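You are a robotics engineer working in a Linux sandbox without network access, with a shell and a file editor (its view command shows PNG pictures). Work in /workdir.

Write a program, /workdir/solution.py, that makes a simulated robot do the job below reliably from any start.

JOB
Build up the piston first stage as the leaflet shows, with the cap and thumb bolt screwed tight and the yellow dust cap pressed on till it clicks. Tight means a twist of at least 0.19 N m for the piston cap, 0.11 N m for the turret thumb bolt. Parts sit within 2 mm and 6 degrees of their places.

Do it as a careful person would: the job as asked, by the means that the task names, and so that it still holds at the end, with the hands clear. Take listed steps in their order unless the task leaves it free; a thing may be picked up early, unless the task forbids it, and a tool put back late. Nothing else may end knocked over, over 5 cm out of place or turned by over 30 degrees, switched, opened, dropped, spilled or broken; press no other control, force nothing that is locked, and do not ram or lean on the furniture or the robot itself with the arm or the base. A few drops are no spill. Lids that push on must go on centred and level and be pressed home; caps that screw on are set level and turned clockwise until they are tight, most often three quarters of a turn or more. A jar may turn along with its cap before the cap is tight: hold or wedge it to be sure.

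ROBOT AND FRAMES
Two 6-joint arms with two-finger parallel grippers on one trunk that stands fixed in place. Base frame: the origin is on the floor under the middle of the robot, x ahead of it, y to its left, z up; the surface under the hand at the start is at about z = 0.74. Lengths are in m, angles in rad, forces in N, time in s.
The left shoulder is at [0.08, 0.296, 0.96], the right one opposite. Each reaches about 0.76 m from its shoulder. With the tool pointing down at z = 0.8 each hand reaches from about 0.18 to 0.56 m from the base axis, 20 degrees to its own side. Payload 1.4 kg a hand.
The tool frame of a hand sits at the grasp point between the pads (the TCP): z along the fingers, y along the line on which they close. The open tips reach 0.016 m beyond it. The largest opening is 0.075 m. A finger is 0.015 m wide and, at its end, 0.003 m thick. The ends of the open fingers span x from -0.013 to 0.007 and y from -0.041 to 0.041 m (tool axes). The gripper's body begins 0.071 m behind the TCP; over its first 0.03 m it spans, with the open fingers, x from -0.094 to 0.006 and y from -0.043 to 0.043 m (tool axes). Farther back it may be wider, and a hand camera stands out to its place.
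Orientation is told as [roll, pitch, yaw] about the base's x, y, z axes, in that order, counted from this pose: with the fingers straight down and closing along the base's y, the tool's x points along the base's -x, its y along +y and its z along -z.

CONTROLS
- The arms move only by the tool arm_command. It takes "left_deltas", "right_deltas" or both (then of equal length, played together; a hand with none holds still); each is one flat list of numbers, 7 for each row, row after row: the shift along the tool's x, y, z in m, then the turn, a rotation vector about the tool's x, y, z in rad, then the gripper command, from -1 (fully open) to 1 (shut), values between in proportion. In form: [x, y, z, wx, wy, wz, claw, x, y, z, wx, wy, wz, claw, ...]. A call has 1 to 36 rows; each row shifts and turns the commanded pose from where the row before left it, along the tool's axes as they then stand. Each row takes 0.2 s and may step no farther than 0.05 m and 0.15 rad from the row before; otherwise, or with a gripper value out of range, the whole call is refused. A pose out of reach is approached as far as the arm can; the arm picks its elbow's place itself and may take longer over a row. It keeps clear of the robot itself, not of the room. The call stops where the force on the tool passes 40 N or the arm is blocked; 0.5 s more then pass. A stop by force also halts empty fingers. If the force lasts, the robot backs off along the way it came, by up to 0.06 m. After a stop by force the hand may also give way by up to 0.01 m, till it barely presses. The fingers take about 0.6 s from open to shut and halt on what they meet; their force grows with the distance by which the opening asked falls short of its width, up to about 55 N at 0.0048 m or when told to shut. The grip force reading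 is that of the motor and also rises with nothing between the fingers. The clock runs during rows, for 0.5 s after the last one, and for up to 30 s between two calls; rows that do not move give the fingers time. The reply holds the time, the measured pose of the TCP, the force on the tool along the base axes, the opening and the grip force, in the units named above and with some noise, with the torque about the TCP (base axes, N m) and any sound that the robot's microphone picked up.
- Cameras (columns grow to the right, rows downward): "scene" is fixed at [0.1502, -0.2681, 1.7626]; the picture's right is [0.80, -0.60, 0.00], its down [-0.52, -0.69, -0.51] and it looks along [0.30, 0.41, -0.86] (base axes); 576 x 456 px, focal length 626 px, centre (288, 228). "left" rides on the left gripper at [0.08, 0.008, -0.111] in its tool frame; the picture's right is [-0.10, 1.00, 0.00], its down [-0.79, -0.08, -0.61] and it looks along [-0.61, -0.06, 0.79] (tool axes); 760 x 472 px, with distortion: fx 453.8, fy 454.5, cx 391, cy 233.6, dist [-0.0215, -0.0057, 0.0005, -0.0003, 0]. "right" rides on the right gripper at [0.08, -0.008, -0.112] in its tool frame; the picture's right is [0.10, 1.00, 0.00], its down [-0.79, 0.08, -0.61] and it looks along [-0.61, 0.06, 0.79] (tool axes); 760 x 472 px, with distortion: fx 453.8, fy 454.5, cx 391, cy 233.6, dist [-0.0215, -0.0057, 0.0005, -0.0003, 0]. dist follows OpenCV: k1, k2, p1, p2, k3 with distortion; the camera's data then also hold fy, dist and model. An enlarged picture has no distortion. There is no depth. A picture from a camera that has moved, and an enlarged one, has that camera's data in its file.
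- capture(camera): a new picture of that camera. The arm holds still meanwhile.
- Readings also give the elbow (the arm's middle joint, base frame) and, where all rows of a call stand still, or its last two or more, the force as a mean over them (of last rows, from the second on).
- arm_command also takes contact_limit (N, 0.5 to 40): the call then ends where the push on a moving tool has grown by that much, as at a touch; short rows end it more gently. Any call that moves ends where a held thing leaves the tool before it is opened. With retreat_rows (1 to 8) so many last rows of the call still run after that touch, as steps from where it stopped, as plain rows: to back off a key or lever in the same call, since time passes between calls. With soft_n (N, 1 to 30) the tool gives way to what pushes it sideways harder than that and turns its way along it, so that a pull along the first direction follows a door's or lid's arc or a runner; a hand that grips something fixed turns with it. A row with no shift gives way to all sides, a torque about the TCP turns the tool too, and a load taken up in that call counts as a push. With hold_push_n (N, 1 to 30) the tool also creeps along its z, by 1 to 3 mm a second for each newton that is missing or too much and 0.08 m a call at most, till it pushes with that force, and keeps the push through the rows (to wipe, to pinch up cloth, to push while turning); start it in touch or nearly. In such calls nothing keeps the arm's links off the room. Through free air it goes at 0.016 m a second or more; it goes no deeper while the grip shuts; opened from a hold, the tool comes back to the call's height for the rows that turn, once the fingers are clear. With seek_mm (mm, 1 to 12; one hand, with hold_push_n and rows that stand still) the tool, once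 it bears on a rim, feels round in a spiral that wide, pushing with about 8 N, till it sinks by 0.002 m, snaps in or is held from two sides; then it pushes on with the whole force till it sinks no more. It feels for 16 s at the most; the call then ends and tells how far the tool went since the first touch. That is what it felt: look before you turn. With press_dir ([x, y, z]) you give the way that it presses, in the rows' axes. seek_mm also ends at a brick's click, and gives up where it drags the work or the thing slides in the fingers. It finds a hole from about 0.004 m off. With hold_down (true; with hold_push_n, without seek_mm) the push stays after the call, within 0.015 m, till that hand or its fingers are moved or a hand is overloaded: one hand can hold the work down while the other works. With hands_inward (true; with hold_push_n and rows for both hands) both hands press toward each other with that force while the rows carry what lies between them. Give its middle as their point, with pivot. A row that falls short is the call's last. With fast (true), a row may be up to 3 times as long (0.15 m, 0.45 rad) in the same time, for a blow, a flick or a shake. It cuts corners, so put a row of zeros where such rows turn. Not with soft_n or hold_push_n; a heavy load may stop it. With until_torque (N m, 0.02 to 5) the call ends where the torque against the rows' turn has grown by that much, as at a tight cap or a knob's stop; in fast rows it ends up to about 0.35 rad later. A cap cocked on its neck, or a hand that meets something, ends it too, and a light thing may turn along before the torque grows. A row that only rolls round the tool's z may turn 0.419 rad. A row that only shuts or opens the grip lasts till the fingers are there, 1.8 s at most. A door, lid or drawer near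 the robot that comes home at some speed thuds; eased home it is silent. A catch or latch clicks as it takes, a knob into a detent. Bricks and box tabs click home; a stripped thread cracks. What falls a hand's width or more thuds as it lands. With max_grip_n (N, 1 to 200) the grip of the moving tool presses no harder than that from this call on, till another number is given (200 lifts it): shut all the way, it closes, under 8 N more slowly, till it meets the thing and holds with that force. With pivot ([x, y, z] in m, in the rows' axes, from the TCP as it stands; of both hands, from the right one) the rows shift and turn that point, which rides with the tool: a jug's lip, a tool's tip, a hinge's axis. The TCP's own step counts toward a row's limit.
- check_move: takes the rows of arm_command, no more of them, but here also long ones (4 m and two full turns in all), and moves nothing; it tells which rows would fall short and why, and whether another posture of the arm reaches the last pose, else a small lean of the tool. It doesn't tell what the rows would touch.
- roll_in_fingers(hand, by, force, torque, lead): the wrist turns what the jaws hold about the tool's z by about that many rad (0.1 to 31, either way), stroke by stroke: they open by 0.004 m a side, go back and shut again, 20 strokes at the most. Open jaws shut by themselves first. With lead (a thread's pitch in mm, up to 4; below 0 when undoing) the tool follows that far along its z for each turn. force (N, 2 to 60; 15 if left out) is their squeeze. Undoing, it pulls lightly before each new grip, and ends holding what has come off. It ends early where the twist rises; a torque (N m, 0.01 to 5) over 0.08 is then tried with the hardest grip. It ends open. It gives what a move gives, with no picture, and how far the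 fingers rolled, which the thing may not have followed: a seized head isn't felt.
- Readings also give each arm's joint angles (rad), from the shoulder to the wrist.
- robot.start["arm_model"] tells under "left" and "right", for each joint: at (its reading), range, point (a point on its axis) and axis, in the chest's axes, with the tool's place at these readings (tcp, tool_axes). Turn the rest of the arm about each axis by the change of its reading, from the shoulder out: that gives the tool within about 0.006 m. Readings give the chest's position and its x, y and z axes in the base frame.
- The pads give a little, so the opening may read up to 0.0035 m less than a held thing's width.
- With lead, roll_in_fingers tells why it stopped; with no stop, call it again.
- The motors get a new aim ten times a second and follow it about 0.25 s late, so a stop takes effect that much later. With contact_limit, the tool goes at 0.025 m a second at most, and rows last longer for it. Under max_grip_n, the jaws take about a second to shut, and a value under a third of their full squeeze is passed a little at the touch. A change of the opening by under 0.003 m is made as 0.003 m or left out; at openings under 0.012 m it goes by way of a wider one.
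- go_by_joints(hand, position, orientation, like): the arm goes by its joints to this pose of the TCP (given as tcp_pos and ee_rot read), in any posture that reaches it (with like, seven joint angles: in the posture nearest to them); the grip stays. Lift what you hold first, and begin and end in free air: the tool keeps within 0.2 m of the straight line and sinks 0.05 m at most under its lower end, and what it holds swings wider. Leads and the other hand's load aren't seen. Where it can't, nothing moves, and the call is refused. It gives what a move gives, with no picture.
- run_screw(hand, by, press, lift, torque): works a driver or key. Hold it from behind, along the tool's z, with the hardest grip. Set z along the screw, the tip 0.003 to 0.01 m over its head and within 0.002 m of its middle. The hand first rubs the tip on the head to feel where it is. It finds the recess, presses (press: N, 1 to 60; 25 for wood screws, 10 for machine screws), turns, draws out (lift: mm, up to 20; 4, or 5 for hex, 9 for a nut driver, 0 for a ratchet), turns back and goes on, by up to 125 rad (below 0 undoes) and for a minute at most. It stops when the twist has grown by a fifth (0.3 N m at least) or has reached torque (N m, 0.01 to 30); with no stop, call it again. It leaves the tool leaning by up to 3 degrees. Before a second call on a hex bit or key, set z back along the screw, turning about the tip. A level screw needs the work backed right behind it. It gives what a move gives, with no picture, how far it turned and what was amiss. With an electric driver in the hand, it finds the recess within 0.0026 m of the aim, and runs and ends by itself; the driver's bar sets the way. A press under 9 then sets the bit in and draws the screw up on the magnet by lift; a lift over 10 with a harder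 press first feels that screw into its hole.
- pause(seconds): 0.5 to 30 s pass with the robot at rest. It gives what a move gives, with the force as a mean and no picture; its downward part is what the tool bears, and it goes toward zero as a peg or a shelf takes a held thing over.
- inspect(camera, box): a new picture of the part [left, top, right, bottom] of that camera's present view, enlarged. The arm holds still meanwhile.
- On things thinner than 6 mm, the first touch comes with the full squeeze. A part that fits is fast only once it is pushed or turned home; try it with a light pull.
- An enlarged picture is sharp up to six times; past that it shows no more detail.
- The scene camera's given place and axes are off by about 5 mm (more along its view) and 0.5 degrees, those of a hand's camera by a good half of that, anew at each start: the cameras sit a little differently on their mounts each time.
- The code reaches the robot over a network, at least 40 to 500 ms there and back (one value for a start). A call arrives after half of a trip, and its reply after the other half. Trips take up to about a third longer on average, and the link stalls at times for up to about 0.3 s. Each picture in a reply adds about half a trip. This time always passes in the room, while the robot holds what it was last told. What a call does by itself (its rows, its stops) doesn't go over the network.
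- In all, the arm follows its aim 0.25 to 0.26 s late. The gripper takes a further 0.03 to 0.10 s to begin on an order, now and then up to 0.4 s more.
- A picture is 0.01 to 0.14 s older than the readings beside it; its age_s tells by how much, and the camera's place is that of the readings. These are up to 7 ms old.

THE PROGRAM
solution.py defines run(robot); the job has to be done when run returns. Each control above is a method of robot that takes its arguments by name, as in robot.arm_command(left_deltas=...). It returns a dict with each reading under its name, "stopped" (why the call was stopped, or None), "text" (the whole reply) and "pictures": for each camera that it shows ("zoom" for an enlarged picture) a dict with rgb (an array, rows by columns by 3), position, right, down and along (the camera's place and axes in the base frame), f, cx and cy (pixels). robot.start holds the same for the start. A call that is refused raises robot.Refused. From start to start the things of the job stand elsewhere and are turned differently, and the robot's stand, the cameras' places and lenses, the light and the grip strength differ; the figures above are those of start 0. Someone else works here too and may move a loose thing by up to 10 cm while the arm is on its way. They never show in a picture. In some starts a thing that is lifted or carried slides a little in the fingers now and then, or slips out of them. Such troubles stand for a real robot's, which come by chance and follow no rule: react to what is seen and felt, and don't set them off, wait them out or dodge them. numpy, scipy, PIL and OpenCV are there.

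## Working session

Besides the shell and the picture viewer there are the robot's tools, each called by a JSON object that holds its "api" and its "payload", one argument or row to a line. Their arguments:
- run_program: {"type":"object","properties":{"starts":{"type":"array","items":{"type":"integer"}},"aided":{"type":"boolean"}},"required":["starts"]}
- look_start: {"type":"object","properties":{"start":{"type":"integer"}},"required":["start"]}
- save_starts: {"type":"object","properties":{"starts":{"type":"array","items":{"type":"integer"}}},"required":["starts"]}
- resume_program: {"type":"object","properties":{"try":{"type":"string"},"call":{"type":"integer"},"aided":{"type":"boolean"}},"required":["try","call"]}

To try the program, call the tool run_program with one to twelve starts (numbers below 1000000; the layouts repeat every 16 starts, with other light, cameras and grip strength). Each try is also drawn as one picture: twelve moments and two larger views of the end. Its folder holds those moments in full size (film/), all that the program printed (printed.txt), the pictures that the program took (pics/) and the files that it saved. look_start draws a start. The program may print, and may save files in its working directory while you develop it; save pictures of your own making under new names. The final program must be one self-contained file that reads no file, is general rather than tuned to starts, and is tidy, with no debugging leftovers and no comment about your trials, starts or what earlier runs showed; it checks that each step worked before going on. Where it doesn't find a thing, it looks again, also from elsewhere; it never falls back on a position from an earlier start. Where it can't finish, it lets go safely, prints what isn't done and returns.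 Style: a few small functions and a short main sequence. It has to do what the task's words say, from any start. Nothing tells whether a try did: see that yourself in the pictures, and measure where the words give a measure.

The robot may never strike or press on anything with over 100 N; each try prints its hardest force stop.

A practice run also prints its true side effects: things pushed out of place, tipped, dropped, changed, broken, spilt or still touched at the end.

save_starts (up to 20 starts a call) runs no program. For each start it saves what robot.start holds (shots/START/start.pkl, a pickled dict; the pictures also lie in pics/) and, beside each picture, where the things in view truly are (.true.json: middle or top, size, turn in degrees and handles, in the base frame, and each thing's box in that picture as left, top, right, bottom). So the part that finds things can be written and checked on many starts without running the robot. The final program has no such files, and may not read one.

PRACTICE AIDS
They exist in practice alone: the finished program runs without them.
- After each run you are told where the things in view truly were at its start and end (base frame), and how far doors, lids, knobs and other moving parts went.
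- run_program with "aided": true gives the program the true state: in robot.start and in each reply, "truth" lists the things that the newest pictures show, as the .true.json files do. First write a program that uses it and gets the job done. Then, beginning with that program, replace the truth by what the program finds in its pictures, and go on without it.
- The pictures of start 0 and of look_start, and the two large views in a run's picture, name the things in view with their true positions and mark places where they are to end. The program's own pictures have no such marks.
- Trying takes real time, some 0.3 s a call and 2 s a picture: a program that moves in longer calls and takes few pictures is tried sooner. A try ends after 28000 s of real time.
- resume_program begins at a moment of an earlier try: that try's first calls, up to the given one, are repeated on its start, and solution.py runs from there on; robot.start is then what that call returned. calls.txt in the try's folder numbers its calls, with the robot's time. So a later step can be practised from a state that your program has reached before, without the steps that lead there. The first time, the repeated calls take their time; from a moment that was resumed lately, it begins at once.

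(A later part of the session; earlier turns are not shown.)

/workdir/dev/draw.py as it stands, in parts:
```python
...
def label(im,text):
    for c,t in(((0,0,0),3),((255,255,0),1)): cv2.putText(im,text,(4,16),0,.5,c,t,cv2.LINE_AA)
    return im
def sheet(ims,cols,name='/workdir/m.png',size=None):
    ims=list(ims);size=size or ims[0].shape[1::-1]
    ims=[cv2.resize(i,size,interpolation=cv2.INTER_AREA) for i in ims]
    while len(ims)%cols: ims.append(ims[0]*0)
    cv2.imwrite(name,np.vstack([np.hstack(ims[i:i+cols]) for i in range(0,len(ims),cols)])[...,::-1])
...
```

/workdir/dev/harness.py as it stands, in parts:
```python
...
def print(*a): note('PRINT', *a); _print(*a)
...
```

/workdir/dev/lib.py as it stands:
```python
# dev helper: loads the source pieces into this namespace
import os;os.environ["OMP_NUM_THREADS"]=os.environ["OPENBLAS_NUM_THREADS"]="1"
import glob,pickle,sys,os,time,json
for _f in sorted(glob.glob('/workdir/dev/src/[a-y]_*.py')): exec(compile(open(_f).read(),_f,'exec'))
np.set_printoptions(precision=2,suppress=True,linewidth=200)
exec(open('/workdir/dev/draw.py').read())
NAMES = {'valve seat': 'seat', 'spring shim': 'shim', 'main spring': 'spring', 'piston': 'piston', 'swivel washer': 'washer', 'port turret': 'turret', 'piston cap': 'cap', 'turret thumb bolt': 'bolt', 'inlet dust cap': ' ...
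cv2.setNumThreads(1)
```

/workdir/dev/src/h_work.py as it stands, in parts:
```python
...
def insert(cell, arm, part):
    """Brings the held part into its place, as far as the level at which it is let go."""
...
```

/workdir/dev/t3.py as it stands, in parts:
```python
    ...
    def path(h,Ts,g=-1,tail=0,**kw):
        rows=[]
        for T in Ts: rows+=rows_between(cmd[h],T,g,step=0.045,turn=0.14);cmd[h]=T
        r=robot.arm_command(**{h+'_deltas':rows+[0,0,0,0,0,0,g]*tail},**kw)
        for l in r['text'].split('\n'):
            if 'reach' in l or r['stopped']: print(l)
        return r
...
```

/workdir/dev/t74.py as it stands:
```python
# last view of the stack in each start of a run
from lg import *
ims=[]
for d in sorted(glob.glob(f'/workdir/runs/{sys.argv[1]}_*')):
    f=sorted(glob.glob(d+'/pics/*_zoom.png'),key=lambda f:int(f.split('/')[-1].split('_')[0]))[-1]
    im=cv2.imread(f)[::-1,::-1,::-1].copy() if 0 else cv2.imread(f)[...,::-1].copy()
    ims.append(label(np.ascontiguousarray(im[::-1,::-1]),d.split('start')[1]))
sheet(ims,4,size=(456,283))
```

{"api": "run_program", "payload": {
  "starts": [123,124,125,127,128,129,130,131,133,135,137,142]
}}

```text
start 123: the program ran to its end; ended at 1598 s after 846 calls; force stops 0; side effects: none; picture: runs/025_start123/film.png
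truly, at the start (base frame, m): valve seat middle [0.576, 0.244, 0.759], turned -149.0 degrees; spring shim middle [0.435, 0.16, 0.761], turned -90.0 degrees; main spring middle [0.511, 0.127, 0.765], turned 152.0 degrees; piston middle [0.575, 0.138, 0.773], turned 16.0 degrees; swivel washer middle [0.43, -0.155, 0.761], turned -90.0 degrees; port turret middle [0.575, -0.151, 0.762], turned -77.0 degrees; piston cap middle [0.376, 0.213, 0.772], turned 156.0 degrees; turret thumb bolt middle [0.394, 0.024, 0.763], turned 42.0 degrees; inlet dust cap middle [0.384, -0.289, 0.761], turned -108.0 degrees; first stage job board middle [0.505, -0.03, 0.755], turned -90.0 degrees; first stage body middle [0.53, -0.03, 0.794], turned -90.0 degrees
truly, at the end (base frame, m): valve seat middle [0.531, -0.03, 0.817], turned -149.0 degrees; spring shim middle [0.531, -0.031, 0.83], turned -151.0 degrees; main spring middle [0.531, -0.031, 0.846], turned -164.0 degrees; piston middle [0.531, -0.031, 0.847], turned -15.0 degrees; swivel washer middle [0.531, -0.031, 0.877], turned -46.0 degrees; port turret middle [0.531, -0.03, 0.89], turned -93.0 degrees; piston cap middle [0.531, -0.03, 0.86], turned 144.0 degrees; turret thumb bolt middle [0.531, -0.03, 0.902], turned -19.0 degrees; inlet dust cap middle [0.482, -0.03, 0.802], turned -90.0 degrees
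trying again: the spring is not where it was
trying again: the spring is not where it was
all parts are mounted

start 124: the program ran to its end; ended at 1116 s after 688 calls; force stops 0; side effects: none; picture: runs/025_start124/film.png
truly, at the start (base frame, m): valve seat middle [0.324, -0.301, 0.759], turned -111.0 degrees; spring shim middle [0.285, 0.11, 0.761], turned -90.0 degrees; main spring middle [0.264, 0.002, 0.765], turned 62.0 degrees; piston middle [0.469, 0.172, 0.773], turned 75.0 degrees; swivel washer middle [0.28, -0.205, 0.761], turned -90.0 degrees; port turret middle [0.266, -0.37, 0.758], turned 93.0 degrees; piston cap middle [0.426, 0.104, 0.772], turned 44.0 degrees; turret thumb bolt middle [0.477, -0.295, 0.763], turned -90.0 degrees; inlet dust cap middle [0.243, -0.11, 0.761], turned 133.0 degrees; first stage body middle [0.38, -0.08, 0.794], turned -90.0 degrees; first stage job board middle [0.355, -0.08, 0.755], turned -90.0 degrees; first stage leaflet middle [0.639, -0.133, 0.873], turned -87.0 degrees; blue hose middle [0.503, -0.505, 0.744]; blue hose plug middle [0.608, -0.473, 0.747], turned -90.0 degrees
truly, at the end (base frame, m): spring shim middle [0.38, -0.08, 0.83], turned -106.0 degrees; main spring middle [0.38, -0.079, 0.846], turned 105.0 degrees; swivel washer middle [0.38, -0.079, 0.877], turned 165.0 degrees; port turret middle [0.38, -0.08, 0.89], turned -142.0 degrees; piston cap middle [0.38, -0.08, 0.86], turned 149.0 degrees; turret thumb bolt middle [0.38, -0.08, 0.902], turned 16.0 degrees; inlet dust cap middle [0.331, -0.08, 0.802], turned 90.0 degrees; blue hose middle [0.503, -0.505, 0.744]; first stage body middle [0.38, -0.08, 0.794], turned -90.0 degrees; red hose middle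 [0.502, -0.623, 0.744]; first stage job board middle [0.355, -0.08, 0.755], turned -90.0 degrees; blue hose plug middle [0.608, -0.473, 0.747], turned -90.0 degrees
trying again: stopped in row 5 (left hand): the held thing left the tool; the commanded pose is now the measured one
all parts are mounted

start 125: the program ran to its end; ended at 1350 s after 683 calls; force stops 0; side effects: none; picture: runs/025_start125/film.png
truly, at the start (base frame, m): valve seat middle [0.539, 0.236, 0.759], turned -119.0 degrees; spring shim middle [0.335, 0.21, 0.761], turned -90.0 degrees; main spring middle [0.422, 0.219, 0.765], turned 178.0 degrees; piston middle [0.284, 0.02, 0.773], turned 158.0 degrees; swivel washer middle [0.33, -0.105, 0.761], turned -90.0 degrees; port turret middle [0.309, -0.268, 0.759], turned 176.0 degrees; piston cap middle [0.285, 0.278, 0.772], turned -50.0 degrees; turret thumb bolt middle [0.293, -0.052, 0.763], turned -74.0 degrees; inlet dust cap middle [0.486, -0.215, 0.761], turned 175.0 degrees; first stage body middle [0.43, 0.02, 0.794], turned -90.0 degrees; first stage job board middle [0.405, 0.02, 0.755], turned -90.0 degrees
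truly, at the end (base frame, m): valve seat middle [0.43, 0.02, 0.817], turned -77.0 degrees; spring shim middle [0.431, 0.019, 0.83], turned -150.0 degrees; main spring middle [0.43, 0.019, 0.846], turned -107.0 degrees; piston middle [0.43, 0.02, 0.847], turned -164.0 degrees; port turret middle [0.43, 0.02, 0.89], turned -61.0 degrees; piston cap middle [0.43, 0.02, 0.86], turned 178.0 degrees; turret thumb bolt middle [0.43, 0.02, 0.902], turned -23.0 degrees; inlet dust cap middle [0.381, 0.02, 0.802], turned -90.0 degrees; blue hose middle [0.552, -0.405, 0.744]; red hose middle [0.552, -0.523, 0.744]
trying again: the left arm fell short
trying again: the cap is not where it was
all parts are mounted

start 127: the program ran to its end; ended at 1093 s after 602 calls; force stops 0; side effects: none; picture: runs/025_start127/film.png
truly, at the start (base frame, m): valve seat middle [0.428, 0.091, 0.759], turned -111.0 degrees; spring shim middle [0.385, 0.16, 0.761], turned -90.0 degrees; main spring middle [0.326, 0.021, 0.765], turned -15.0 degrees; piston middle [0.415, 0.226, 0.773], turned 13.0 degrees; swivel washer middle [0.38, -0.155, 0.761], turned -90.0 degrees; port turret middle [0.344, -0.22, 0.762], turned -101.0 degrees; piston cap middle [0.538, 0.11, 0.772], turned 121.0 degrees; turret thumb bolt middle [0.336, 0.079, 0.763], turned -105.0 degrees; inlet dust cap middle [0.548, -0.246, 0.761], turned -65.0 degrees; first stage body middle [0.48, -0.03, 0.794], turned -90.0 degrees; first stage job board middle [0.455, -0.03, 0.755], turned -90.0 degrees
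truly, at the end (base frame, m): valve seat middle [0.48, -0.03, 0.817], turned -171.0 degrees; spring shim middle [0.481, -0.03, 0.83], turned -90.0 degrees; main spring middle [0.481, -0.03, 0.846], turned -48.0 degrees; piston middle [0.48, -0.03, 0.847], turned 27.0 degrees; swivel washer middle [0.48, -0.03, 0.877], turned -45.0 degrees; port turret middle [0.48, -0.03, 0.89], turned -24.0 degrees; piston cap middle [0.48, -0.03, 0.86], turned -177.0 degrees; turret thumb bolt middle [0.48, -0.03, 0.902], turned -114.0 degrees; inlet dust cap middle [0.432, -0.03, 0.802], turned 90.0 degrees; blue hose middle [0.602, -0.455, 0.744]
all parts are mounted

start 128: the program ran to its end; ended at 1390 s after 847 calls; force stops 0; side effects: none; picture: runs/025_start128/film.png
truly, at the start (base frame, m): valve seat middle [0.357, 0.113, 0.748], turned 148.0 degrees; spring shim middle [0.435, 0.26, 0.761], turned -90.0 degrees; main spring middle [0.624, 0.32, 0.765], turned 59.0 degrees; piston middle [0.446, 0.173, 0.773], turned 70.0 degrees; swivel washer middle [0.43, -0.055, 0.761], turned -90.0 degrees; port turret middle [0.39, 0.049, 0.762], turned -77.0 degrees; piston cap middle [0.45, 0.341, 0.772], turned 9.0 degrees; turret thumb bolt middle [0.633, 0.242, 0.763], turned -47.0 degrees; inlet dust cap middle [0.61, -0.133, 0.761], turned 71.0 degrees; first stage body middle [0.53, 0.07, 0.794], turned -90.0 degrees; first stage job board middle [0.505, 0.07, 0.755], turned -90.0 degrees
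truly, at the end (base frame, m): valve seat middle [0.531, 0.07, 0.817], turned 117.0 degrees; spring shim middle [0.531, 0.07, 0.83], turned -44.0 degrees; main spring middle [0.531, 0.07, 0.846], turned 27.0 degrees; piston middle [0.531, 0.069, 0.847], turned 10.0 degrees; swivel washer middle [0.53, 0.069, 0.877], turned -104.0 degrees; port turret middle [0.531, 0.07, 0.89], turned -152.0 degrees; piston cap middle [0.53, 0.07, 0.86], turned 131.0 degrees; turret thumb bolt middle [0.53, 0.07, 0.902], turned -60.0 degrees; inlet dust cap middle [0.482, 0.07, 0.802], turned 90.0 degrees
trying again: the turret is not where it was
all parts are mounted

start 129: the program ran to its end; ended at 1196 s after 637 calls; force stops 0; side effects: none; picture: runs/025_start129/film.png
truly, at the start (base frame, m): valve seat middle [0.373, 0.092, 0.759], turned -152.0 degrees; spring shim middle [0.285, 0.11, 0.761], turned -90.0 degrees; main spring middle [0.305, 0.046, 0.765], turned -167.0 degrees; piston middle [0.223, -0.199, 0.773], turned -169.0 degrees; swivel washer middle [0.28, -0.205, 0.761], turned -90.0 degrees; port turret middle [0.471, -0.305, 0.762], turned 177.0 degrees; piston cap middle [0.217, 0.06, 0.772], turned 123.0 degrees; turret thumb bolt middle [0.45, -0.353, 0.763], turned 100.0 degrees; inlet dust cap middle [0.255, -0.095, 0.761], turned -47.0 degrees; first stage body middle [0.38, -0.08, 0.794], turned -90.0 degrees; first stage job board middle [0.355, -0.08, 0.755], turned -90.0 degrees; first stage leaflet middle [0.632, -0.097, 0.873], turned -94.0 degrees; blue hose middle [0.502, -0.505, 0.744]; blue hose plug middle [0.607, -0.473, 0.747], turned -90.0 degrees
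truly, at the end (base frame, m): valve seat middle [0.38, -0.08, 0.817], turned -137.0 degrees; spring shim middle [0.38, -0.08, 0.83], turned -120.0 degrees; main spring middle [0.381, -0.081, 0.846], turned -164.0 degrees; port turret middle [0.38, -0.081, 0.89], turned 49.0 degrees; piston cap middle [0.38, -0.08, 0.86], turned -75.0 degrees; turret thumb bolt middle [0.38, -0.08, 0.902], turned 115.0 degrees; inlet dust cap middle [0.331, -0.08, 0.802], turned -90.0 degrees; blue hose middle [0.502, -0.505, 0.744]; red hose middle [0.502, -0.623, 0.744]; first stage body middle [0.38, -0.08, 0.794], turned -90.0 degrees; first stage job board middle [0.355, -0.08, 0.755], turned -90.0 degrees; blue hose plug middle [0.607, -0.473, 0.747], turned -90.0 degrees
trying again: the turret is not where it was
all parts are mounted

start 130: the program ran to its end; ended at 1235 s after 657 calls; force stops 0; side effects: none; picture: runs/025_start130/film.png
truly, at the start (base frame, m): valve seat middle [0.539, 0.128, 0.759], turned 127.0 degrees; spring shim middle [0.335, 0.16, 0.761], turned -90.0 degrees; main spring middle [0.31, -0.056, 0.765], turned -171.0 degrees; piston middle [0.356, 0.338, 0.762], turned 124.0 degrees; swivel washer middle [0.33, -0.155, 0.761], turned -90.0 degrees; port turret middle [0.368, -0.274, 0.762], turned 174.0 degrees; piston cap middle [0.4, 0.198, 0.772], turned 25.0 degrees; turret thumb bolt middle [0.426, -0.211, 0.763], turned -106.0 degrees; inlet dust cap middle [0.482, -0.15, 0.761], turned -59.0 degrees; first stage body middle [0.43, -0.03, 0.794], turned -90.0 degrees; first stage job board middle [0.405, -0.03, 0.755], turned -90.0 degrees; first stage leaflet middle [0.673, 0.021, 0.873], turned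 -89.0 degrees
truly, at the end (base frame, m): valve seat middle [0.43, -0.03, 0.817], turned 162.0 degrees; spring shim middle [0.43, -0.031, 0.83], turned -150.0 degrees; main spring middle [0.43, -0.03, 0.846], turned 68.0 degrees; piston middle [0.431, -0.03, 0.847], turned 130.0 degrees; swivel washer middle [0.431, -0.03, 0.877], turned -90.0 degrees; port turret middle [0.43, -0.03, 0.89], turned 144.0 degrees; piston cap middle [0.43, -0.03, 0.86], turned -30.0 degrees; turret thumb bolt middle [0.43, -0.03, 0.902], turned -133.0 degrees; inlet dust cap middle [0.381, -0.03, 0.802], turned 90.0 degrees; blue hose middle [0.552, -0.455, 0.744]; red hose middle [0.552, -0.573, 0.744]
trying again: the fingers missed the piston
trying again: the piston lies at another angle
trying again: the left arm fell short
all parts are mounted

start 131: the program ran to its end; ended at 1272 s after 757 calls; force stops 0; side effects: none; picture: runs/025_start131/film.png
truly, at the start (base frame, m): valve seat middle [0.642, 0.141, 0.759], turned -149.0 degrees; spring shim middle [0.435, 0.21, 0.761], turned -90.0 degrees; main spring middle [0.336, 0.091, 0.753], turned -84.0 degrees; piston middle [0.417, 0.089, 0.773], turned -7.0 degrees; swivel washer middle [0.43, -0.105, 0.761], turned -90.0 degrees; port turret middle [0.417, -0.24, 0.762], turned -36.0 degrees; piston cap middle [0.622, 0.048, 0.772], turned 178.0 degrees; turret thumb bolt middle [0.505, 0.208, 0.763], turned 110.0 degrees; inlet dust cap middle [0.418, -0.059, 0.761], turned -82.0 degrees; first stage job board middle [0.505, 0.02, 0.755], turned -90.0 degrees; first stage body middle [0.53, 0.02, 0.794], turned -90.0 degrees
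truly, at the end (base frame, m): valve seat middle [0.53, 0.02, 0.817], turned -163.0 degrees; spring shim middle [0.531, 0.02, 0.83], turned -150.0 degrees; main spring middle [0.53, 0.02, 0.846], turned -135.0 degrees; piston middle [0.53, 0.02, 0.847], turned -52.0 degrees; swivel washer middle [0.529, 0.02, 0.877], turned -75.0 degrees; port turret middle [0.53, 0.02, 0.89], turned -58.0 degrees; piston cap middle [0.53, 0.02, 0.86], turned 123.0 degrees; turret thumb bolt middle [0.53, 0.02, 0.902], turned 49.0 degrees; inlet dust cap middle [0.481, 0.02, 0.802], turned 90.0 degrees
all parts are mounted

start 133: the program ran to its end; ended at 912 s after 591 calls; force stops 0; side effects: none; picture: runs/025_start133/film.png
truly, at the start (base frame, m): valve seat middle [0.406, 0.307, 0.759], turned -8.0 degrees; spring shim middle [0.335, 0.26, 0.761], turned -90.0 degrees; main spring middle [0.344, 0.159, 0.765], turned 100.0 degrees; piston middle [0.268, 0.326, 0.773], turned 89.0 degrees; swivel washer middle [0.33, -0.055, 0.761], turned -90.0 degrees; port turret middle [0.305, 0.026, 0.762], turned 32.0 degrees; piston cap middle [0.265, 0.165, 0.772], turned 79.0 degrees; turret thumb bolt middle [0.294, -0.194, 0.763], turned 54.0 degrees; inlet dust cap middle [0.485, -0.118, 0.761], turned -43.0 degrees; first stage body middle [0.43, 0.07, 0.794], turned -90.0 degrees; first stage job board middle [0.405, 0.07, 0.755], turned -90.0 degrees; first stage leaflet middle [0.688, 0.145, 0.873], turned -91.0 degrees
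truly, at the end (base frame, m): valve seat middle [0.43, 0.07, 0.817], turned -40.0 degrees; spring shim middle [0.43, 0.07, 0.83], turned 15.0 degrees; main spring middle [0.431, 0.07, 0.846], turned 123.0 degrees; swivel washer middle [0.33, -0.055, 0.761], turned -90.0 degrees; port turret middle [0.305, 0.026, 0.762], turned 32.0 degrees; piston cap middle [0.43, 0.07, 0.86], turned -167.0 degrees; turret thumb bolt middle [0.294, -0.194, 0.763], turned 54.0 degrees; inlet dust cap middle [0.485, -0.118, 0.761], turned -43.0 degrees; blue hose middle [0.552, -0.355, 0.744]; red hose middle [0.552, -0.473, 0.744]; green hose middle [0.552, -0.591, 0.744]
not done: cap, washer, turret, bolt, dust

start 135: the program ran to its end; ended at 1306 s after 768 calls; force stops 0; side effects: none; picture: runs/025_start135/film.png
truly, at the start (base frame, m): valve seat middle [0.487, 0.225, 0.748], turned 144.0 degrees; spring shim middle [0.335, 0.11, 0.761], turned -90.0 degrees; main spring middle [0.524, 0.07, 0.765], turned 10.0 degrees; piston middle [0.53, 0.183, 0.773], turned -156.0 degrees; swivel washer middle [0.33, -0.205, 0.761], turned -90.0 degrees; port turret middle [0.343, -0.117, 0.762], turned 23.0 degrees; piston cap middle [0.329, -0.002, 0.772], turned 28.0 degrees; turret thumb bolt middle [0.379, -0.303, 0.763], turned -117.0 degrees; inlet dust cap middle [0.527, -0.004, 0.761], turned -144.0 degrees; first stage body middle [0.43, -0.08, 0.794], turned -90.0 degrees; first stage job board middle [0.405, -0.08, 0.755], turned -90.0 degrees; first stage leaflet middle [0.695, -0.035, 0.873], turned -95.0 degrees
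truly, at the end (base frame, m): spring shim middle [0.431, -0.08, 0.83], turned -110.0 degrees; main spring middle [0.43, -0.08, 0.846], turned -22.0 degrees; piston middle [0.43, -0.08, 0.847], turned 142.0 degrees; swivel washer middle [0.431, -0.08, 0.877], turned -104.0 degrees; port turret middle [0.43, -0.081, 0.89], turned -179.0 degrees; piston cap middle [0.43, -0.08, 0.86], turned 124.0 degrees; inlet dust cap middle [0.382, -0.08, 0.802], turned -90.0 degrees; blue hose middle [0.552, -0.505, 0.744]; first stage body middle [0.43, -0.08, 0.794], turned -90.0 degrees
trying again: the turret is not where it was
all parts are mounted

start 137: the program ran to its end; ended at 1187 s after 630 calls; force stops 0; side effects: none; picture: runs/025_start137/film.png
truly, at the start (base frame, m): valve seat middle [0.391, 0.099, 0.759], turned -59.0 degrees; spring shim middle [0.435, 0.26, 0.761], turned -90.0 degrees; main spring middle [0.529, 0.238, 0.765], turned -168.0 degrees; piston middle [0.414, 0.359, 0.762], turned -110.0 degrees; swivel washer middle [0.43, -0.055, 0.761], turned -90.0 degrees; port turret middle [0.623, -0.199, 0.762], turned -136.0 degrees; piston cap middle [0.542, 0.302, 0.772], turned -130.0 degrees; turret thumb bolt middle [0.486, -0.088, 0.763], turned -99.0 degrees; inlet dust cap middle [0.599, -0.083, 0.761], turned -104.0 degrees; first stage body middle [0.53, 0.07, 0.794], turned -90.0 degrees; first stage job board middle [0.505, 0.07, 0.755], turned -90.0 degrees
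truly, at the end (base frame, m): valve seat middle [0.53, 0.07, 0.817], turned -14.0 degrees; spring shim middle [0.531, 0.07, 0.83], turned -45.0 degrees; main spring middle [0.53, 0.069, 0.846], turned -121.0 degrees; piston middle [0.53, 0.07, 0.847], turned -95.0 degrees; swivel washer middle [0.53, 0.07, 0.877], turned -122.0 degrees; port turret middle [0.53, 0.07, 0.89], turned -122.0 degrees; piston cap middle [0.53, 0.07, 0.86], turned -168.0 degrees; turret thumb bolt middle [0.53, 0.07, 0.902], turned -82.0 degrees; inlet dust cap middle [0.482, 0.07, 0.802], turned -90.0 degrees
all parts are mounted

start 142: the program ran to its end; ended at 1263 s after 689 calls; force stops 0; side effects: none; picture: runs/025_start142/film.png
truly, at the start (base frame, m): valve seat middle [0.232, 0.023, 0.759], turned -43.0 degrees; spring shim middle [0.285, 0.11, 0.761], turned -90.0 degrees; main spring middle [0.341, 0.05, 0.765], turned -142.0 degrees; piston middle [0.444, -0.275, 0.773], turned 17.0 degrees; swivel washer middle [0.28, -0.205, 0.761], turned -90.0 degrees; port turret middle [0.24, -0.049, 0.762], turned 162.0 degrees; piston cap middle [0.458, 0.034, 0.772], turned -143.0 degrees; turret thumb bolt middle [0.474, 0.101, 0.763], turned 157.0 degrees; inlet dust cap middle [0.203, -0.195, 0.756], turned -79.0 degrees; first stage body middle [0.38, -0.08, 0.794], turned -90.0 degrees; first stage job board middle [0.355, -0.08, 0.755], turned -90.0 degrees; first stage leaflet middle [0.629, -0.077, 0.873], turned -88.0 degrees; blue hose middle [0.502, -0.505, 0.744]
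truly, at the end (base frame, m): port turret middle [0.38, -0.08, 0.89], turned -108.0 degrees; piston cap middle [0.38, -0.08, 0.86], turned 100.0 degrees; turret thumb bolt middle [0.38, -0.08, 0.902], turned 127.0 degrees; inlet dust cap middle [0.331, -0.08, 0.802], turned -91.0 degrees; blue hose middle [0.502, -0.505, 0.744]; red hose middle [0.502, -0.623, 0.744]; first stage body middle [0.38, -0.08, 0.794], turned -90.0 degrees; first stage job board middle [0.355, -0.08, 0.755], turned -90.0 degrees; blue hose plug middle [0.607, -0.473, 0.747], turned -90.0 degrees
all parts are mounted
```

```bash
cd /workdir; ls runs/025_start133; wc -l runs/025_start133/calls.txt; sed -n '300,591p' runs/025_start133/calls.txt | cut -c1-150 | awk 'NR<4'; cat dev/lg.py | head -50; python3 dev/t74.py 025
```

```text
calls.txt
film
film.png
pics
printed.txt
solution.py
591 runs/025_start133/calls.txt
300 431.5 s arm_command
301 432.3 s arm_command
302 433.3 s arm_command
import sys;sys.path.insert(0,'/workdir/dev')
from lib import *
def load(run):
    d=glob.glob(f'/workdir/runs/{run}*')[0];L=pickle.load(open(d+'/log.pkl','rb'));L['dir']=d
    for r,f in zip(L['views'],sorted(glob.glob(d+'/pics/*_zoom.png'),key=lambda f:int(f.split('/')[-1].split('_')[0]))[-len(L['views']):]): r['file']=f
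    return L
def solid(n):
    if isinstance(n,tuple): return Gripper(n[1])
    return PLATE.solid if n=='plate' else SHAPES.get(n)
def things(lst): return [Thing(solid(n),p) for n,p in lst if solid(n) is not None]
def view(L,r,pose=None):
    pic=dict(r['pic']);pic['rgb']=cv2.transform(cv2.imread(r['file'])[...,::-1].copy(),np.diag(r.get('gains',np.ones(3))))
    return View(pic,r['pose0'] if pose is None else pose,[Thing(Gripper(g),p) for g,p in r['hands']])
def shown(L,r,scale=1):
    """picture with the last fit of each group drawn"""
    v=view(L,r);im=(255*(v.rgb/255.)**.75).astype(np.uint8);last={}
    for f in r['fits']: last[str(f['things'][0][0])]=f
    txt='%d %s'%(r['n'],r['eye'])
    for k,f in last.items():
        v.pose=f['cam'];g=things(f['things']);hs=v.hands
        if 'hand' in k: v.hands=[]
        if not g: continue
        rows=v.outline(g,things(f['others']));v.hands=hs;txt+=' %s:%.2f'%(k[:7],f['score'])
        if len(rows)<2: continue
        uv,n=v.normals(rows[:,:3],rows[:,3:6]);_,ok=v.nearest_edges(uv,n,1.2)
        for (a,b),o in zip(uv,ok): cv2.circle(im,(int(a*16),int(b*16)),18,(0,255,0) if o>.25 else (255,0,255),-1,cv2.LINE_AA,4)
    return label(upright(v,im),txt)
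def show(L,ns=None,cols=3,size=(608,378)):
    sheet([shown(L,r) for r in L['views'] if ns is None or r['n'] in ns],cols,size=size)
if __name__=='__main__':
    L=load(sys.argv[1]);a,b=int(sys.argv[2]),int(sys.argv[3]);cols=int(sys.argv[4]) if len(sys.argv)>4 else 3
    show(L,range(a,b+1),cols,(1824//cols,1134//cols))
```

View /workdir/runs/025_start133/film.png

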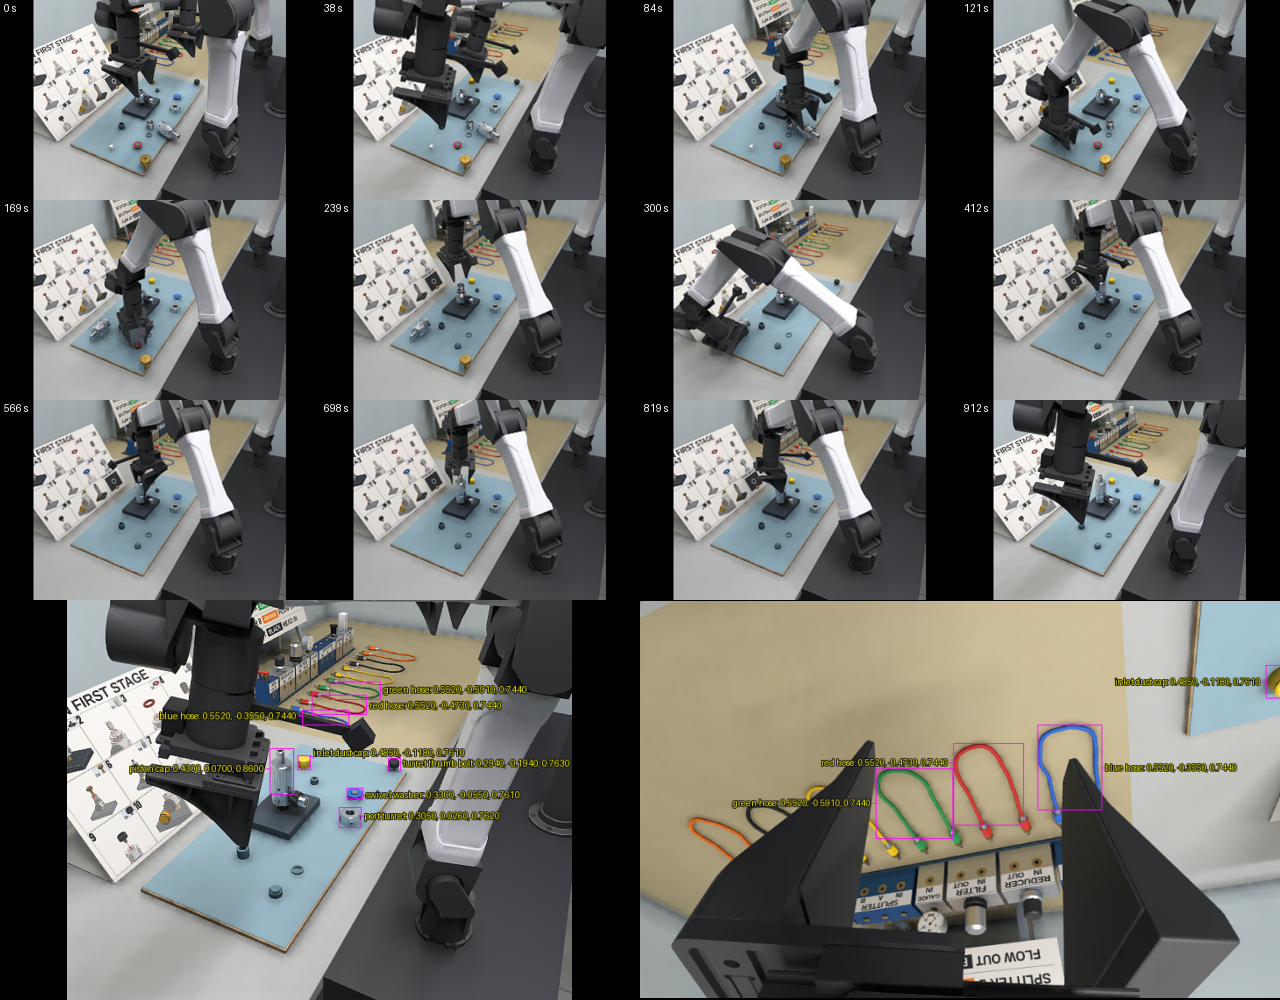

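```bash
cd /workdir && python3 - <<'E'
L=[l.split() for l in open('runs/025_start133/calls.txt')]
s=''
for l in L[270:]:
    if l[3]!='arm_command': s+=' [%s@%s %s] '%(l[0],l[1],l[3][:4])
    else: s+='.'
print(s)
E
ls runs/025_start133/pics | grep -v json | tail -70 | tr '\n' ' '; cat dev/harness.py | head -80; cat dev/e9.py
```

```text
.................................................................................... [355@488.8 insp] .. [358@494.2 insp] .. [361@498.4 insp] ............................. [391@591.3 go_b] ... [395@596.6 insp] .. [398@602.1 insp] .. [401@606.3 insp] ..... [407@616.7 go_b] ... [411@621.7 insp] .. [414@627.2 insp] .. [417@631.1 insp] ..... [423@642.1 go_b] ... [427@647.3 insp] .. [430@652.8 insp] .. [433@656.8 insp] ...... [440@669.6 go_b] ... [444@674.8 insp] .. [447@680.4 insp] .. [450@684.4 insp] ...... [457@697.1 go_b] ... [461@702.3 insp] .. [464@707.8 insp] .. [467@711.8 insp] ..... [473@722.8 go_b] ... [477@729.0 insp] .. [480@734.5 insp] .. [483@738.7 insp] ..... [489@749.3 go_b] ... [493@754.5 insp] .. [496@759.9 insp] .. [499@764.0 insp] ..... [505@775.5 go_b] ... [509@781.9 insp] .. [512@787.6 insp] .. [515@791.5 insp] ..... [521@802.3 go_b] ... [525@807.6 insp] .. [528@813.0 insp] .. [531@817.0 insp] ..... [537@827.9 go_b] ... [541@832.9 insp] .. [544@838.3 insp] .. [547@842.5 insp] ..... [553@853.3 go_b] ... [557@858.3 insp] .. [560@863.8 insp] .. [563@867.9 insp] ..... [569@877.3 go_b] ... [573@882.9 insp] .. [576@888.4 insp] .. [579@892.4 insp] ..... [585@901.8 go_b] ... [589@907.0 insp] . [591@911.5 go_b] 
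167_zoom.png 169_zoom.png 170_zoom.png 173_zoom.png 179_zoom.png 181_zoom.png 188_zoom.png 189_zoom.png 191_zoom.png 192_zoom.png 197_zoom.png 198_zoom.png 200_zoom.png 201_zoom.png 203_zoom.png 204_zoom.png 207_zoom.png 213_zoom.png 216_zoom.png 225_zoom.png 226_zoom.png 232_zoom.png 233_zoom.png 235_zoom.png 236_zoom.png 242_zoom.png 243_zoom.png 246_zoom.png 251_zoom.png 255_zoom.png 398_zoom.png 401_zoom.png 404_zoom.png 442_zoom.png 445_zoom.png 448_zoom.png 458_zoom.png 461_zoom.png 465_zoom.png 475_zoom.png 478_zoom.png 481_zoom.png 493_zoom.png 496_zoom.png 499_zoom.png 511_zoom.png 514_zoom.png 517_zoom.png 527_zoom.png 530_zoom.png 534_zoom.png 544_zoom.png 547_zoom.png 550_zoom.png 561_zoom.png 564_zoom.png 567_zoom.png 577_zoom.png 580_zoom.png 583_zoom.png 594_zoom.png 597_zoom.png 600_zoom.png 610_zoom.png 614_zoom.png 617_zoom.png 627_zoom.png 630_zoom.png 633_zoom.png 643_zoom.png 

# ================================================================ dev harness
import pickle, time, traceback, os
cv2.setNumThreads(1)
np.set_printoptions(precision=2, suppress=True, linewidth=200)
LOG = dict(calls=[], views=[], notes=[])
class Spy:
    def __init__(self, robot):
        self.robot, self.start, self.Refused, self.n, self.last = robot, robot.start, robot.Refused, 0, robot.start
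        self.t = 0; self.truth = {t['name']: t for t in robot.start.get('truth', [])}
        LOG['truth0'] = dict(self.truth); LOG['lens'] = {k: {a: b for a, b in p.items() if a != 'rgb'} for k, p in robot.start['pictures'].items()}
    def __getattr__(self, name):
        def call(**kw):
            t = time.time(); r = getattr(self.robot, name)(**kw); self.n += 1; self.last = r; self.t = r.get('time_s', self.t)
            for x in r.get('truth', []) or []: self.truth[x['name']] = x
            LOG['calls'].append(dict(n=self.n, name=name, kw=kw, real=time.time() - t, reply={k: v for k, v in r.items() if k != 'pictures'}))
            return r
        return call
SPY = None
def note(*a):
    s = '[%d %.0fs] ' % (SPY.n, SPY.t) + ' '.join(('%.2f' % x if isinstance(x, float) else str(x)) for x in a)
    LOG['notes'].append(s); open('log.txt', 'a').write(s + '\n')
_look = Cell.look
def _spy_look(self, eye, point, span):
    v = _look(self, eye, point, span)
    v.rec = dict(n=SPY.n, eye=eye.name, pose0=v.pose.copy(), hands=[(h.solid.gap, h.pose) for h in v.hands], q=getattr(eye, 'q', None), aim=getattr(eye, 'aim', None),
                 point=np.array(point), span=span, pic={k: x for k, x in SPY.last['pictures']['zoom'].items() if k != 'rgb'}, fits=[], gains=eye.gains.copy(), mount=eye.mount, base=self.arms[0].base)
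    LOG['views'].append(v.rec); return v
Cell.look = _spy_look
def _name(solid):
    for k, s in SHAPES.items():
        if s is solid: return k
    if solid is PLATE.solid: return 'plate'
    return ('hand', solid.gap) if isinstance(solid, Gripper) else '?'
_fit = fit
def fit(width, *sights, **k):
    ms, scs = _fit(width, *sights, **k)
    for s, m, sc in zip(sights, ms, scs):
        if hasattr(s.view, 'rec'):
            s.view.rec['fits'].append(dict(cam=s.view.pose.copy(), things=[(_name(t.solid), m @ t.pose) for t in s.things], others=[(_name(t.solid), t.pose) for t in s.others], score=sc))
    return ms, scs
_real_run = globals().get('run')
def run(robot):
    global SPY
    SPY = Spy(robot); t = time.time()
    try:
        (globals().get('experiment') or _real_run)(SPY)
    except Exception:
        note(traceback.format_exc()); print('EXC', traceback.format_exc()[-100:])
    finally:
        note('real', time.time() - t, 'cpu', time.process_time())
        pickle.dump(LOG, open('log.pkl', 'wb'))

NAMES = {'valve seat': 'seat', 'spring shim': 'shim', 'main spring': 'spring', 'piston': 'piston', 'swivel washer': 'washer', 'port turret': 'turret', 'piston cap': 'cap', 'turret thumb bolt': 'bolt', 'inlet dust cap': 'dust', 'first stage body': 'body'}
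PART = {p.name: p for p in PARTS}
def true_B():
    B = np.array(SPY.truth['first stage job board']['centre']) + [.025, 0, 0]; B[2] = .751; return B
def true_pose(name):
    t = [v for k, v in SPY.truth.items() if NAMES.get(k) == name][0]
    return frame(rot(t['yaw'] * DEG * Z) @ rot(t.get('tilt', 0) * DEG * Y), np.array(t['centre']) - true_B()) @ shift(-PART[name].middle)
def tell(name):
    for k, t in SPY.truth.items():
        if NAMES.get(k) == name: note('TRUE', name, (np.array(t['centre']) - true_B()) * 1000, 'tilt', t.get('tilt'), 'yaw', t['yaw'], 'z', np.array(t.get('foot_top_z', 0)) * 1000 - 751)
def checkpoint(cell, tag):
    st = dict(n=SPY.n, truth=SPY.truth, trunk=[t.pose for t in cell.trunk], stack=[(_name(t.solid), t.pose) for t in cell.stack], loose={p.name: t.pose for p, t in cell.loose.items()},
              lens={e.name: e.lens for e in (cell.scene, *cell.arms)}, scene=cell.scene.mount,
              arms=[{k: (v if k != 'load' or v is None else (_name(v.solid), v.pose)) for k, v in a.__dict__.items() if k not in ('robot', 'lens', 'part')} for a in cell.arms])
    pickle.dump(st, open(f'ck_{tag}.pkl', 'wb')); note('CHECKPOINT', tag)
def restore(robot, path):
    st = pickle.load(open(path, 'rb')); robot.truth.update(st['truth']); robot.n = st['n']
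    robot.start = dict(robot.start); robot.start['pictures'] = st['lens']
    rd = Arm.read; Arm.read = lambda s, r: setattr(s, 'q', MIDDLE); cell = Cell(robot); Arm.read = rd
    for t, p in zip(cell.trunk, st['trunk']): t.pose = p
    cell.stack = list(BODY) + [Thing(SHAPES[n], p) for n, p in st['stack'][3:]]; cell.loose = {PART[n]: Thing(SHAPES[n], p) for n, p in st['loose'].items()}
    cell.scene.mount = st['scene']
    for a, d in zip(cell.arms, st['arms']):
        a.__dict__.update(d)
        if a.load: a.part = PART[a.load[0]]; a.load = Thing(SHAPES[a.load[0]], a.load[1])
    return cell
_advance = advance
def advance(*a, **k):
    if SPY.t > 1650: raise Lost('harness time cap')
    pickle.dump(LOG, open('log.pkl', 'wb'))
    r = _advance(*a, **k)
    if r: checkpoint(a[0], a[1].name)
    return r
_set_up = set_up
def set_up(cell):
    _set_up(cell)
    if SPY.truth: LOG['B'] = true_B(); note('origin err', (inv(cell.arms[0].base)[:3, 3] - true_B()) * 1000)
_survey = survey
def survey(cell, parts):
    _survey(cell, parts)
    if len(parts) == 9: LOG['survey_truth'] = dict(SPY.truth); checkpoint(cell, 'setup')
```

View /workdir/m.png

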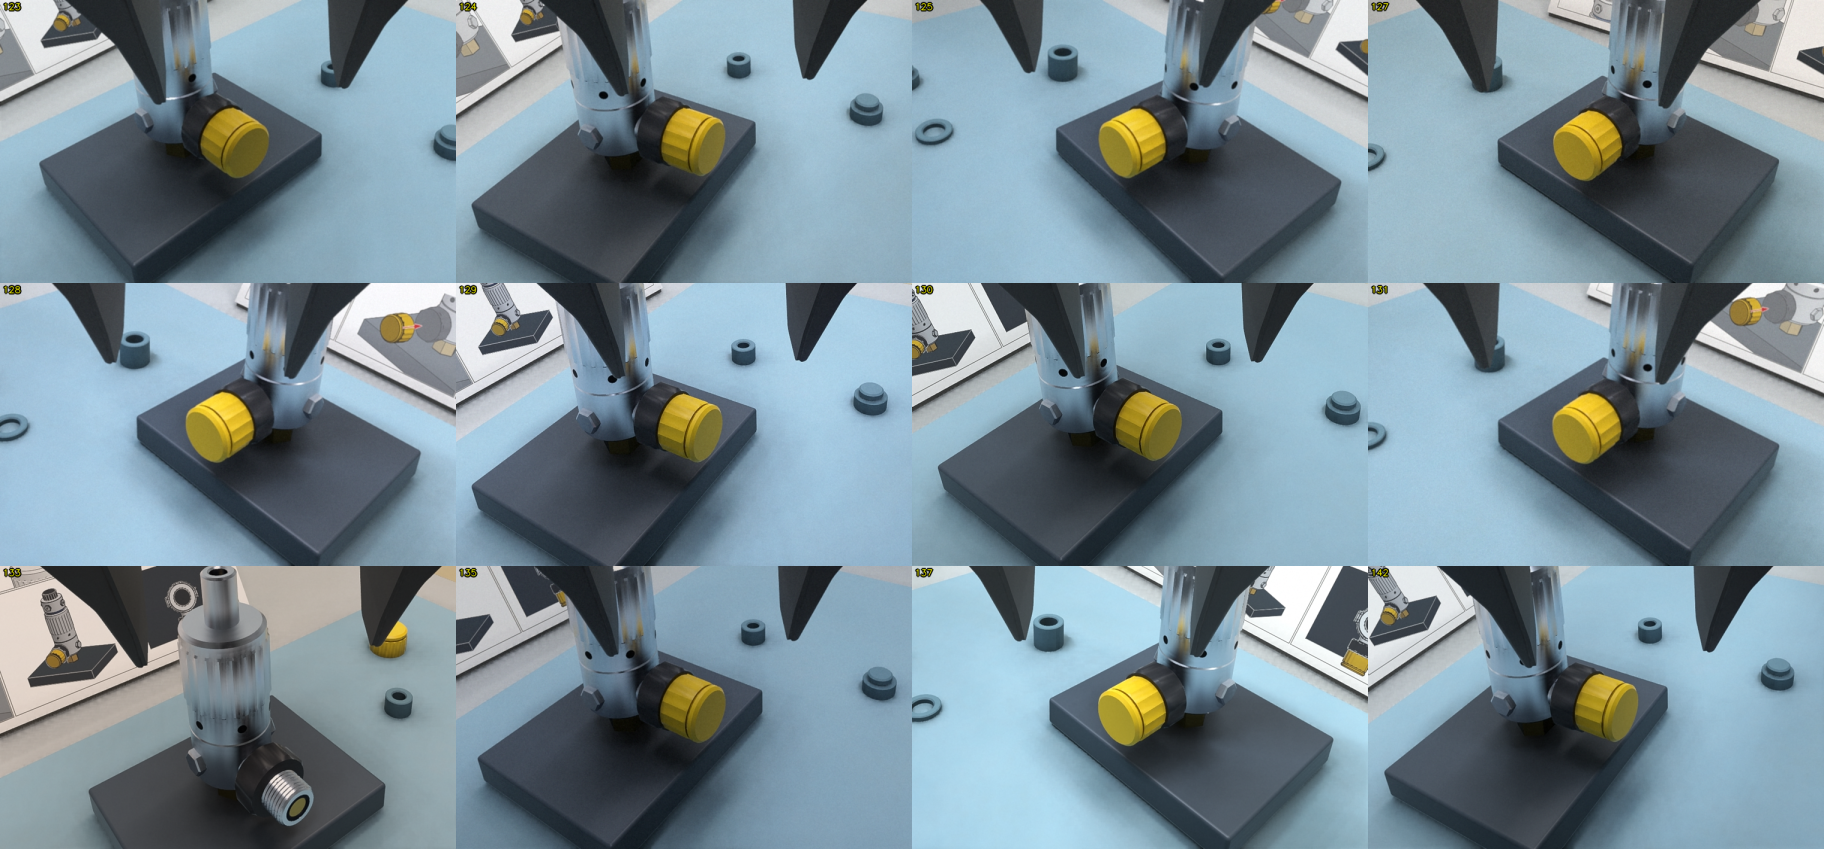

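```bash
cd /workdir && cp solution.py dev/final_025.py && cat > solution.py <<'E'
def run(robot):
    print(robot.start['text'])
E
sed -n '385,408p' runs/025_start133/calls.txt | tr '\n' ';'
```

```text
385 572.9 s arm_command;386 578.7 s arm_command;387 579.7 s arm_command;388 585.4 s arm_command;389 586.8 s arm_command;390 590.4 s arm_command;391 591.3 s go_by_joints;392 592.5 s arm_command;393 594.1 s arm_command;394 596.5 s arm_command;395 596.6 s inspect;396 598.3 s arm_command;397 602.0 s arm_command;398 602.1 s inspect;399 604.5 s arm_command;400 606.1 s arm_command;401 606.3 s inspect;402 608.7 s arm_command;403 609.7 s arm_command;404 610.7 s arm_command;405 612.4 s arm_command;406 615.9 s arm_command;407 616.7 s go_by_joints;408 617.9 s arm_command;
```

{"api": "resume_program", "payload": {
  "try": "025_start133",
  "call": 390
}}

```text
start 133: the program ran to its end; ended at 590 s after 0 calls; force stops 0; side effects: fs cap is still touched; picture: runs/026_start133/film.png
truly, at the start (base frame, m): valve seat middle [0.406, 0.307, 0.759], turned -8.0 degrees; spring shim middle [0.335, 0.26, 0.761], turned -90.0 degrees; main spring middle [0.344, 0.159, 0.765], turned 100.0 degrees; piston middle [0.268, 0.326, 0.773], turned 89.0 degrees; swivel washer middle [0.33, -0.055, 0.761], turned -90.0 degrees; port turret middle [0.305, 0.026, 0.762], turned 32.0 degrees; piston cap middle [0.265, 0.165, 0.772], turned 79.0 degrees; turret thumb bolt middle [0.294, -0.194, 0.763], turned 54.0 degrees; inlet dust cap middle [0.485, -0.118, 0.761], turned -43.0 degrees; first stage body middle [0.43, 0.07, 0.794], turned -90.0 degrees; first stage job board middle [0.405, 0.07, 0.755], turned -90.0 degrees; first stage leaflet middle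 [0.688, 0.145, 0.873], turned -91.0 degrees
truly, at the end (base frame, m): valve seat middle [0.43, 0.07, 0.817], turned -40.0 degrees; spring shim middle [0.43, 0.07, 0.83], turned 15.0 degrees; main spring middle [0.431, 0.07, 0.846], turned 123.0 degrees; swivel washer middle [0.33, -0.055, 0.761], turned -90.0 degrees; port turret middle [0.305, 0.026, 0.762], turned 32.0 degrees; piston cap middle [0.43, 0.07, 0.86], turned -167.0 degrees; inlet dust cap middle [0.485, -0.118, 0.761], turned -43.0 degrees; first stage body middle [0.43, 0.07, 0.794], turned -90.0 degrees; first stage job board middle [0.405, 0.07, 0.755], turned -90.0 degrees; first stage leaflet middle [0.688, 0.145, 0.873], turned -91.0 degrees; blue hose middle [0.552, -0.355, 0.744]; red hose middle [0.552, -0.473, 0.744]; blue hose plug middle [0.657, -0.323, 0.747], turned -90.0 degrees; green hose middle [0.552, -0.591, 0.744]
time_s: 590.4
left_tcp_pos: [0.4502, 0.0498, 0.8601]
left_ee_rot: [-0.019, -0.234, -0.817]
left_wrist_force: [0.4, -0.1, -0.6]
left_wrist_torque: [0.05, 0.05, -0.01]
left_grip_width: 0.0112
left_finger_force: 0.0
left_joint angles: [0.565, 0.771, 0.0, 1.218, 0.93, 1.494, -0.246]
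left_elbow: [0.232, 0.191, 1.1491]
right_tcp_pos: [0.2669, -0.3994, 1.0299]
right_ee_rot: [0.0, -0.197, -0.445]
right_wrist_force: [-0.7, 0.1, -0.1]
right_wrist_torque: [-0.01, -0.03, 0.06]
right_grip_width: 0.075
right_finger_force: 0.0
right_joint angles: [-0.449, -0.155, 0.0, 1.754, 1.347, 1.571, -0.003]
right_elbow: [0.0409, -0.291, 1.2209]
left joints allow a turn about the tool's z of: [1.745, -2.269]
chest position: [-0.0002, 0.0, 0.96]
chest axes: [[1.0, 0.0001, 0.0], [-0.0001, 1.0, 0.0], [0.0, 0.0, 1.0]]
stopped in row 14 (left hand): the held thing left the tool; the commanded pose is now the measured one
```

```bash
cd /workdir && python3 - <<'E'
import sys;sys.path.insert(0,'dev')
from lg import *
d='runs/025_start133/pics/'
ims=[label(np.ascontiguousarray(cv2.imread(d+'%d_zoom.png'%n)[::-1,::-1,::-1]),str(n)) for n in (398,401,404,442,445,448,458,461,465)]
sheet(ims,3,size=(608,378))
E
sed -n '355,391p' runs/025_start133/calls.txt | awk '{printf "%s@%s ", $1,$2}'; ls runs/026_start133/film
```

```text
355@488.8 356@490.4 357@494.1 358@494.2 359@496.6 360@498.2 361@498.4 362@500.8 363@501.8 364@502.9 365@504.6 366@509.6 367@510.7 368@516.5 369@518.1 370@523.4 371@524.4 372@530.1 373@531.7 374@537.0 375@538.0 376@543.6 377@545.1 378@550.4 379@551.5 380@557.3 381@558.9 382@564.2 383@565.7 384@571.3 385@572.9 386@578.7 387@579.7 388@585.4 389@586.8 390@590.4 391@591.3 00_0s.png
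01_24s.png
02_62s.png
03_90s.png
04_115s.png
05_142s.png
06_191s.png
07_239s.png
08_300s.png
09_371s.png
10_483s.png
11_590s.png
```

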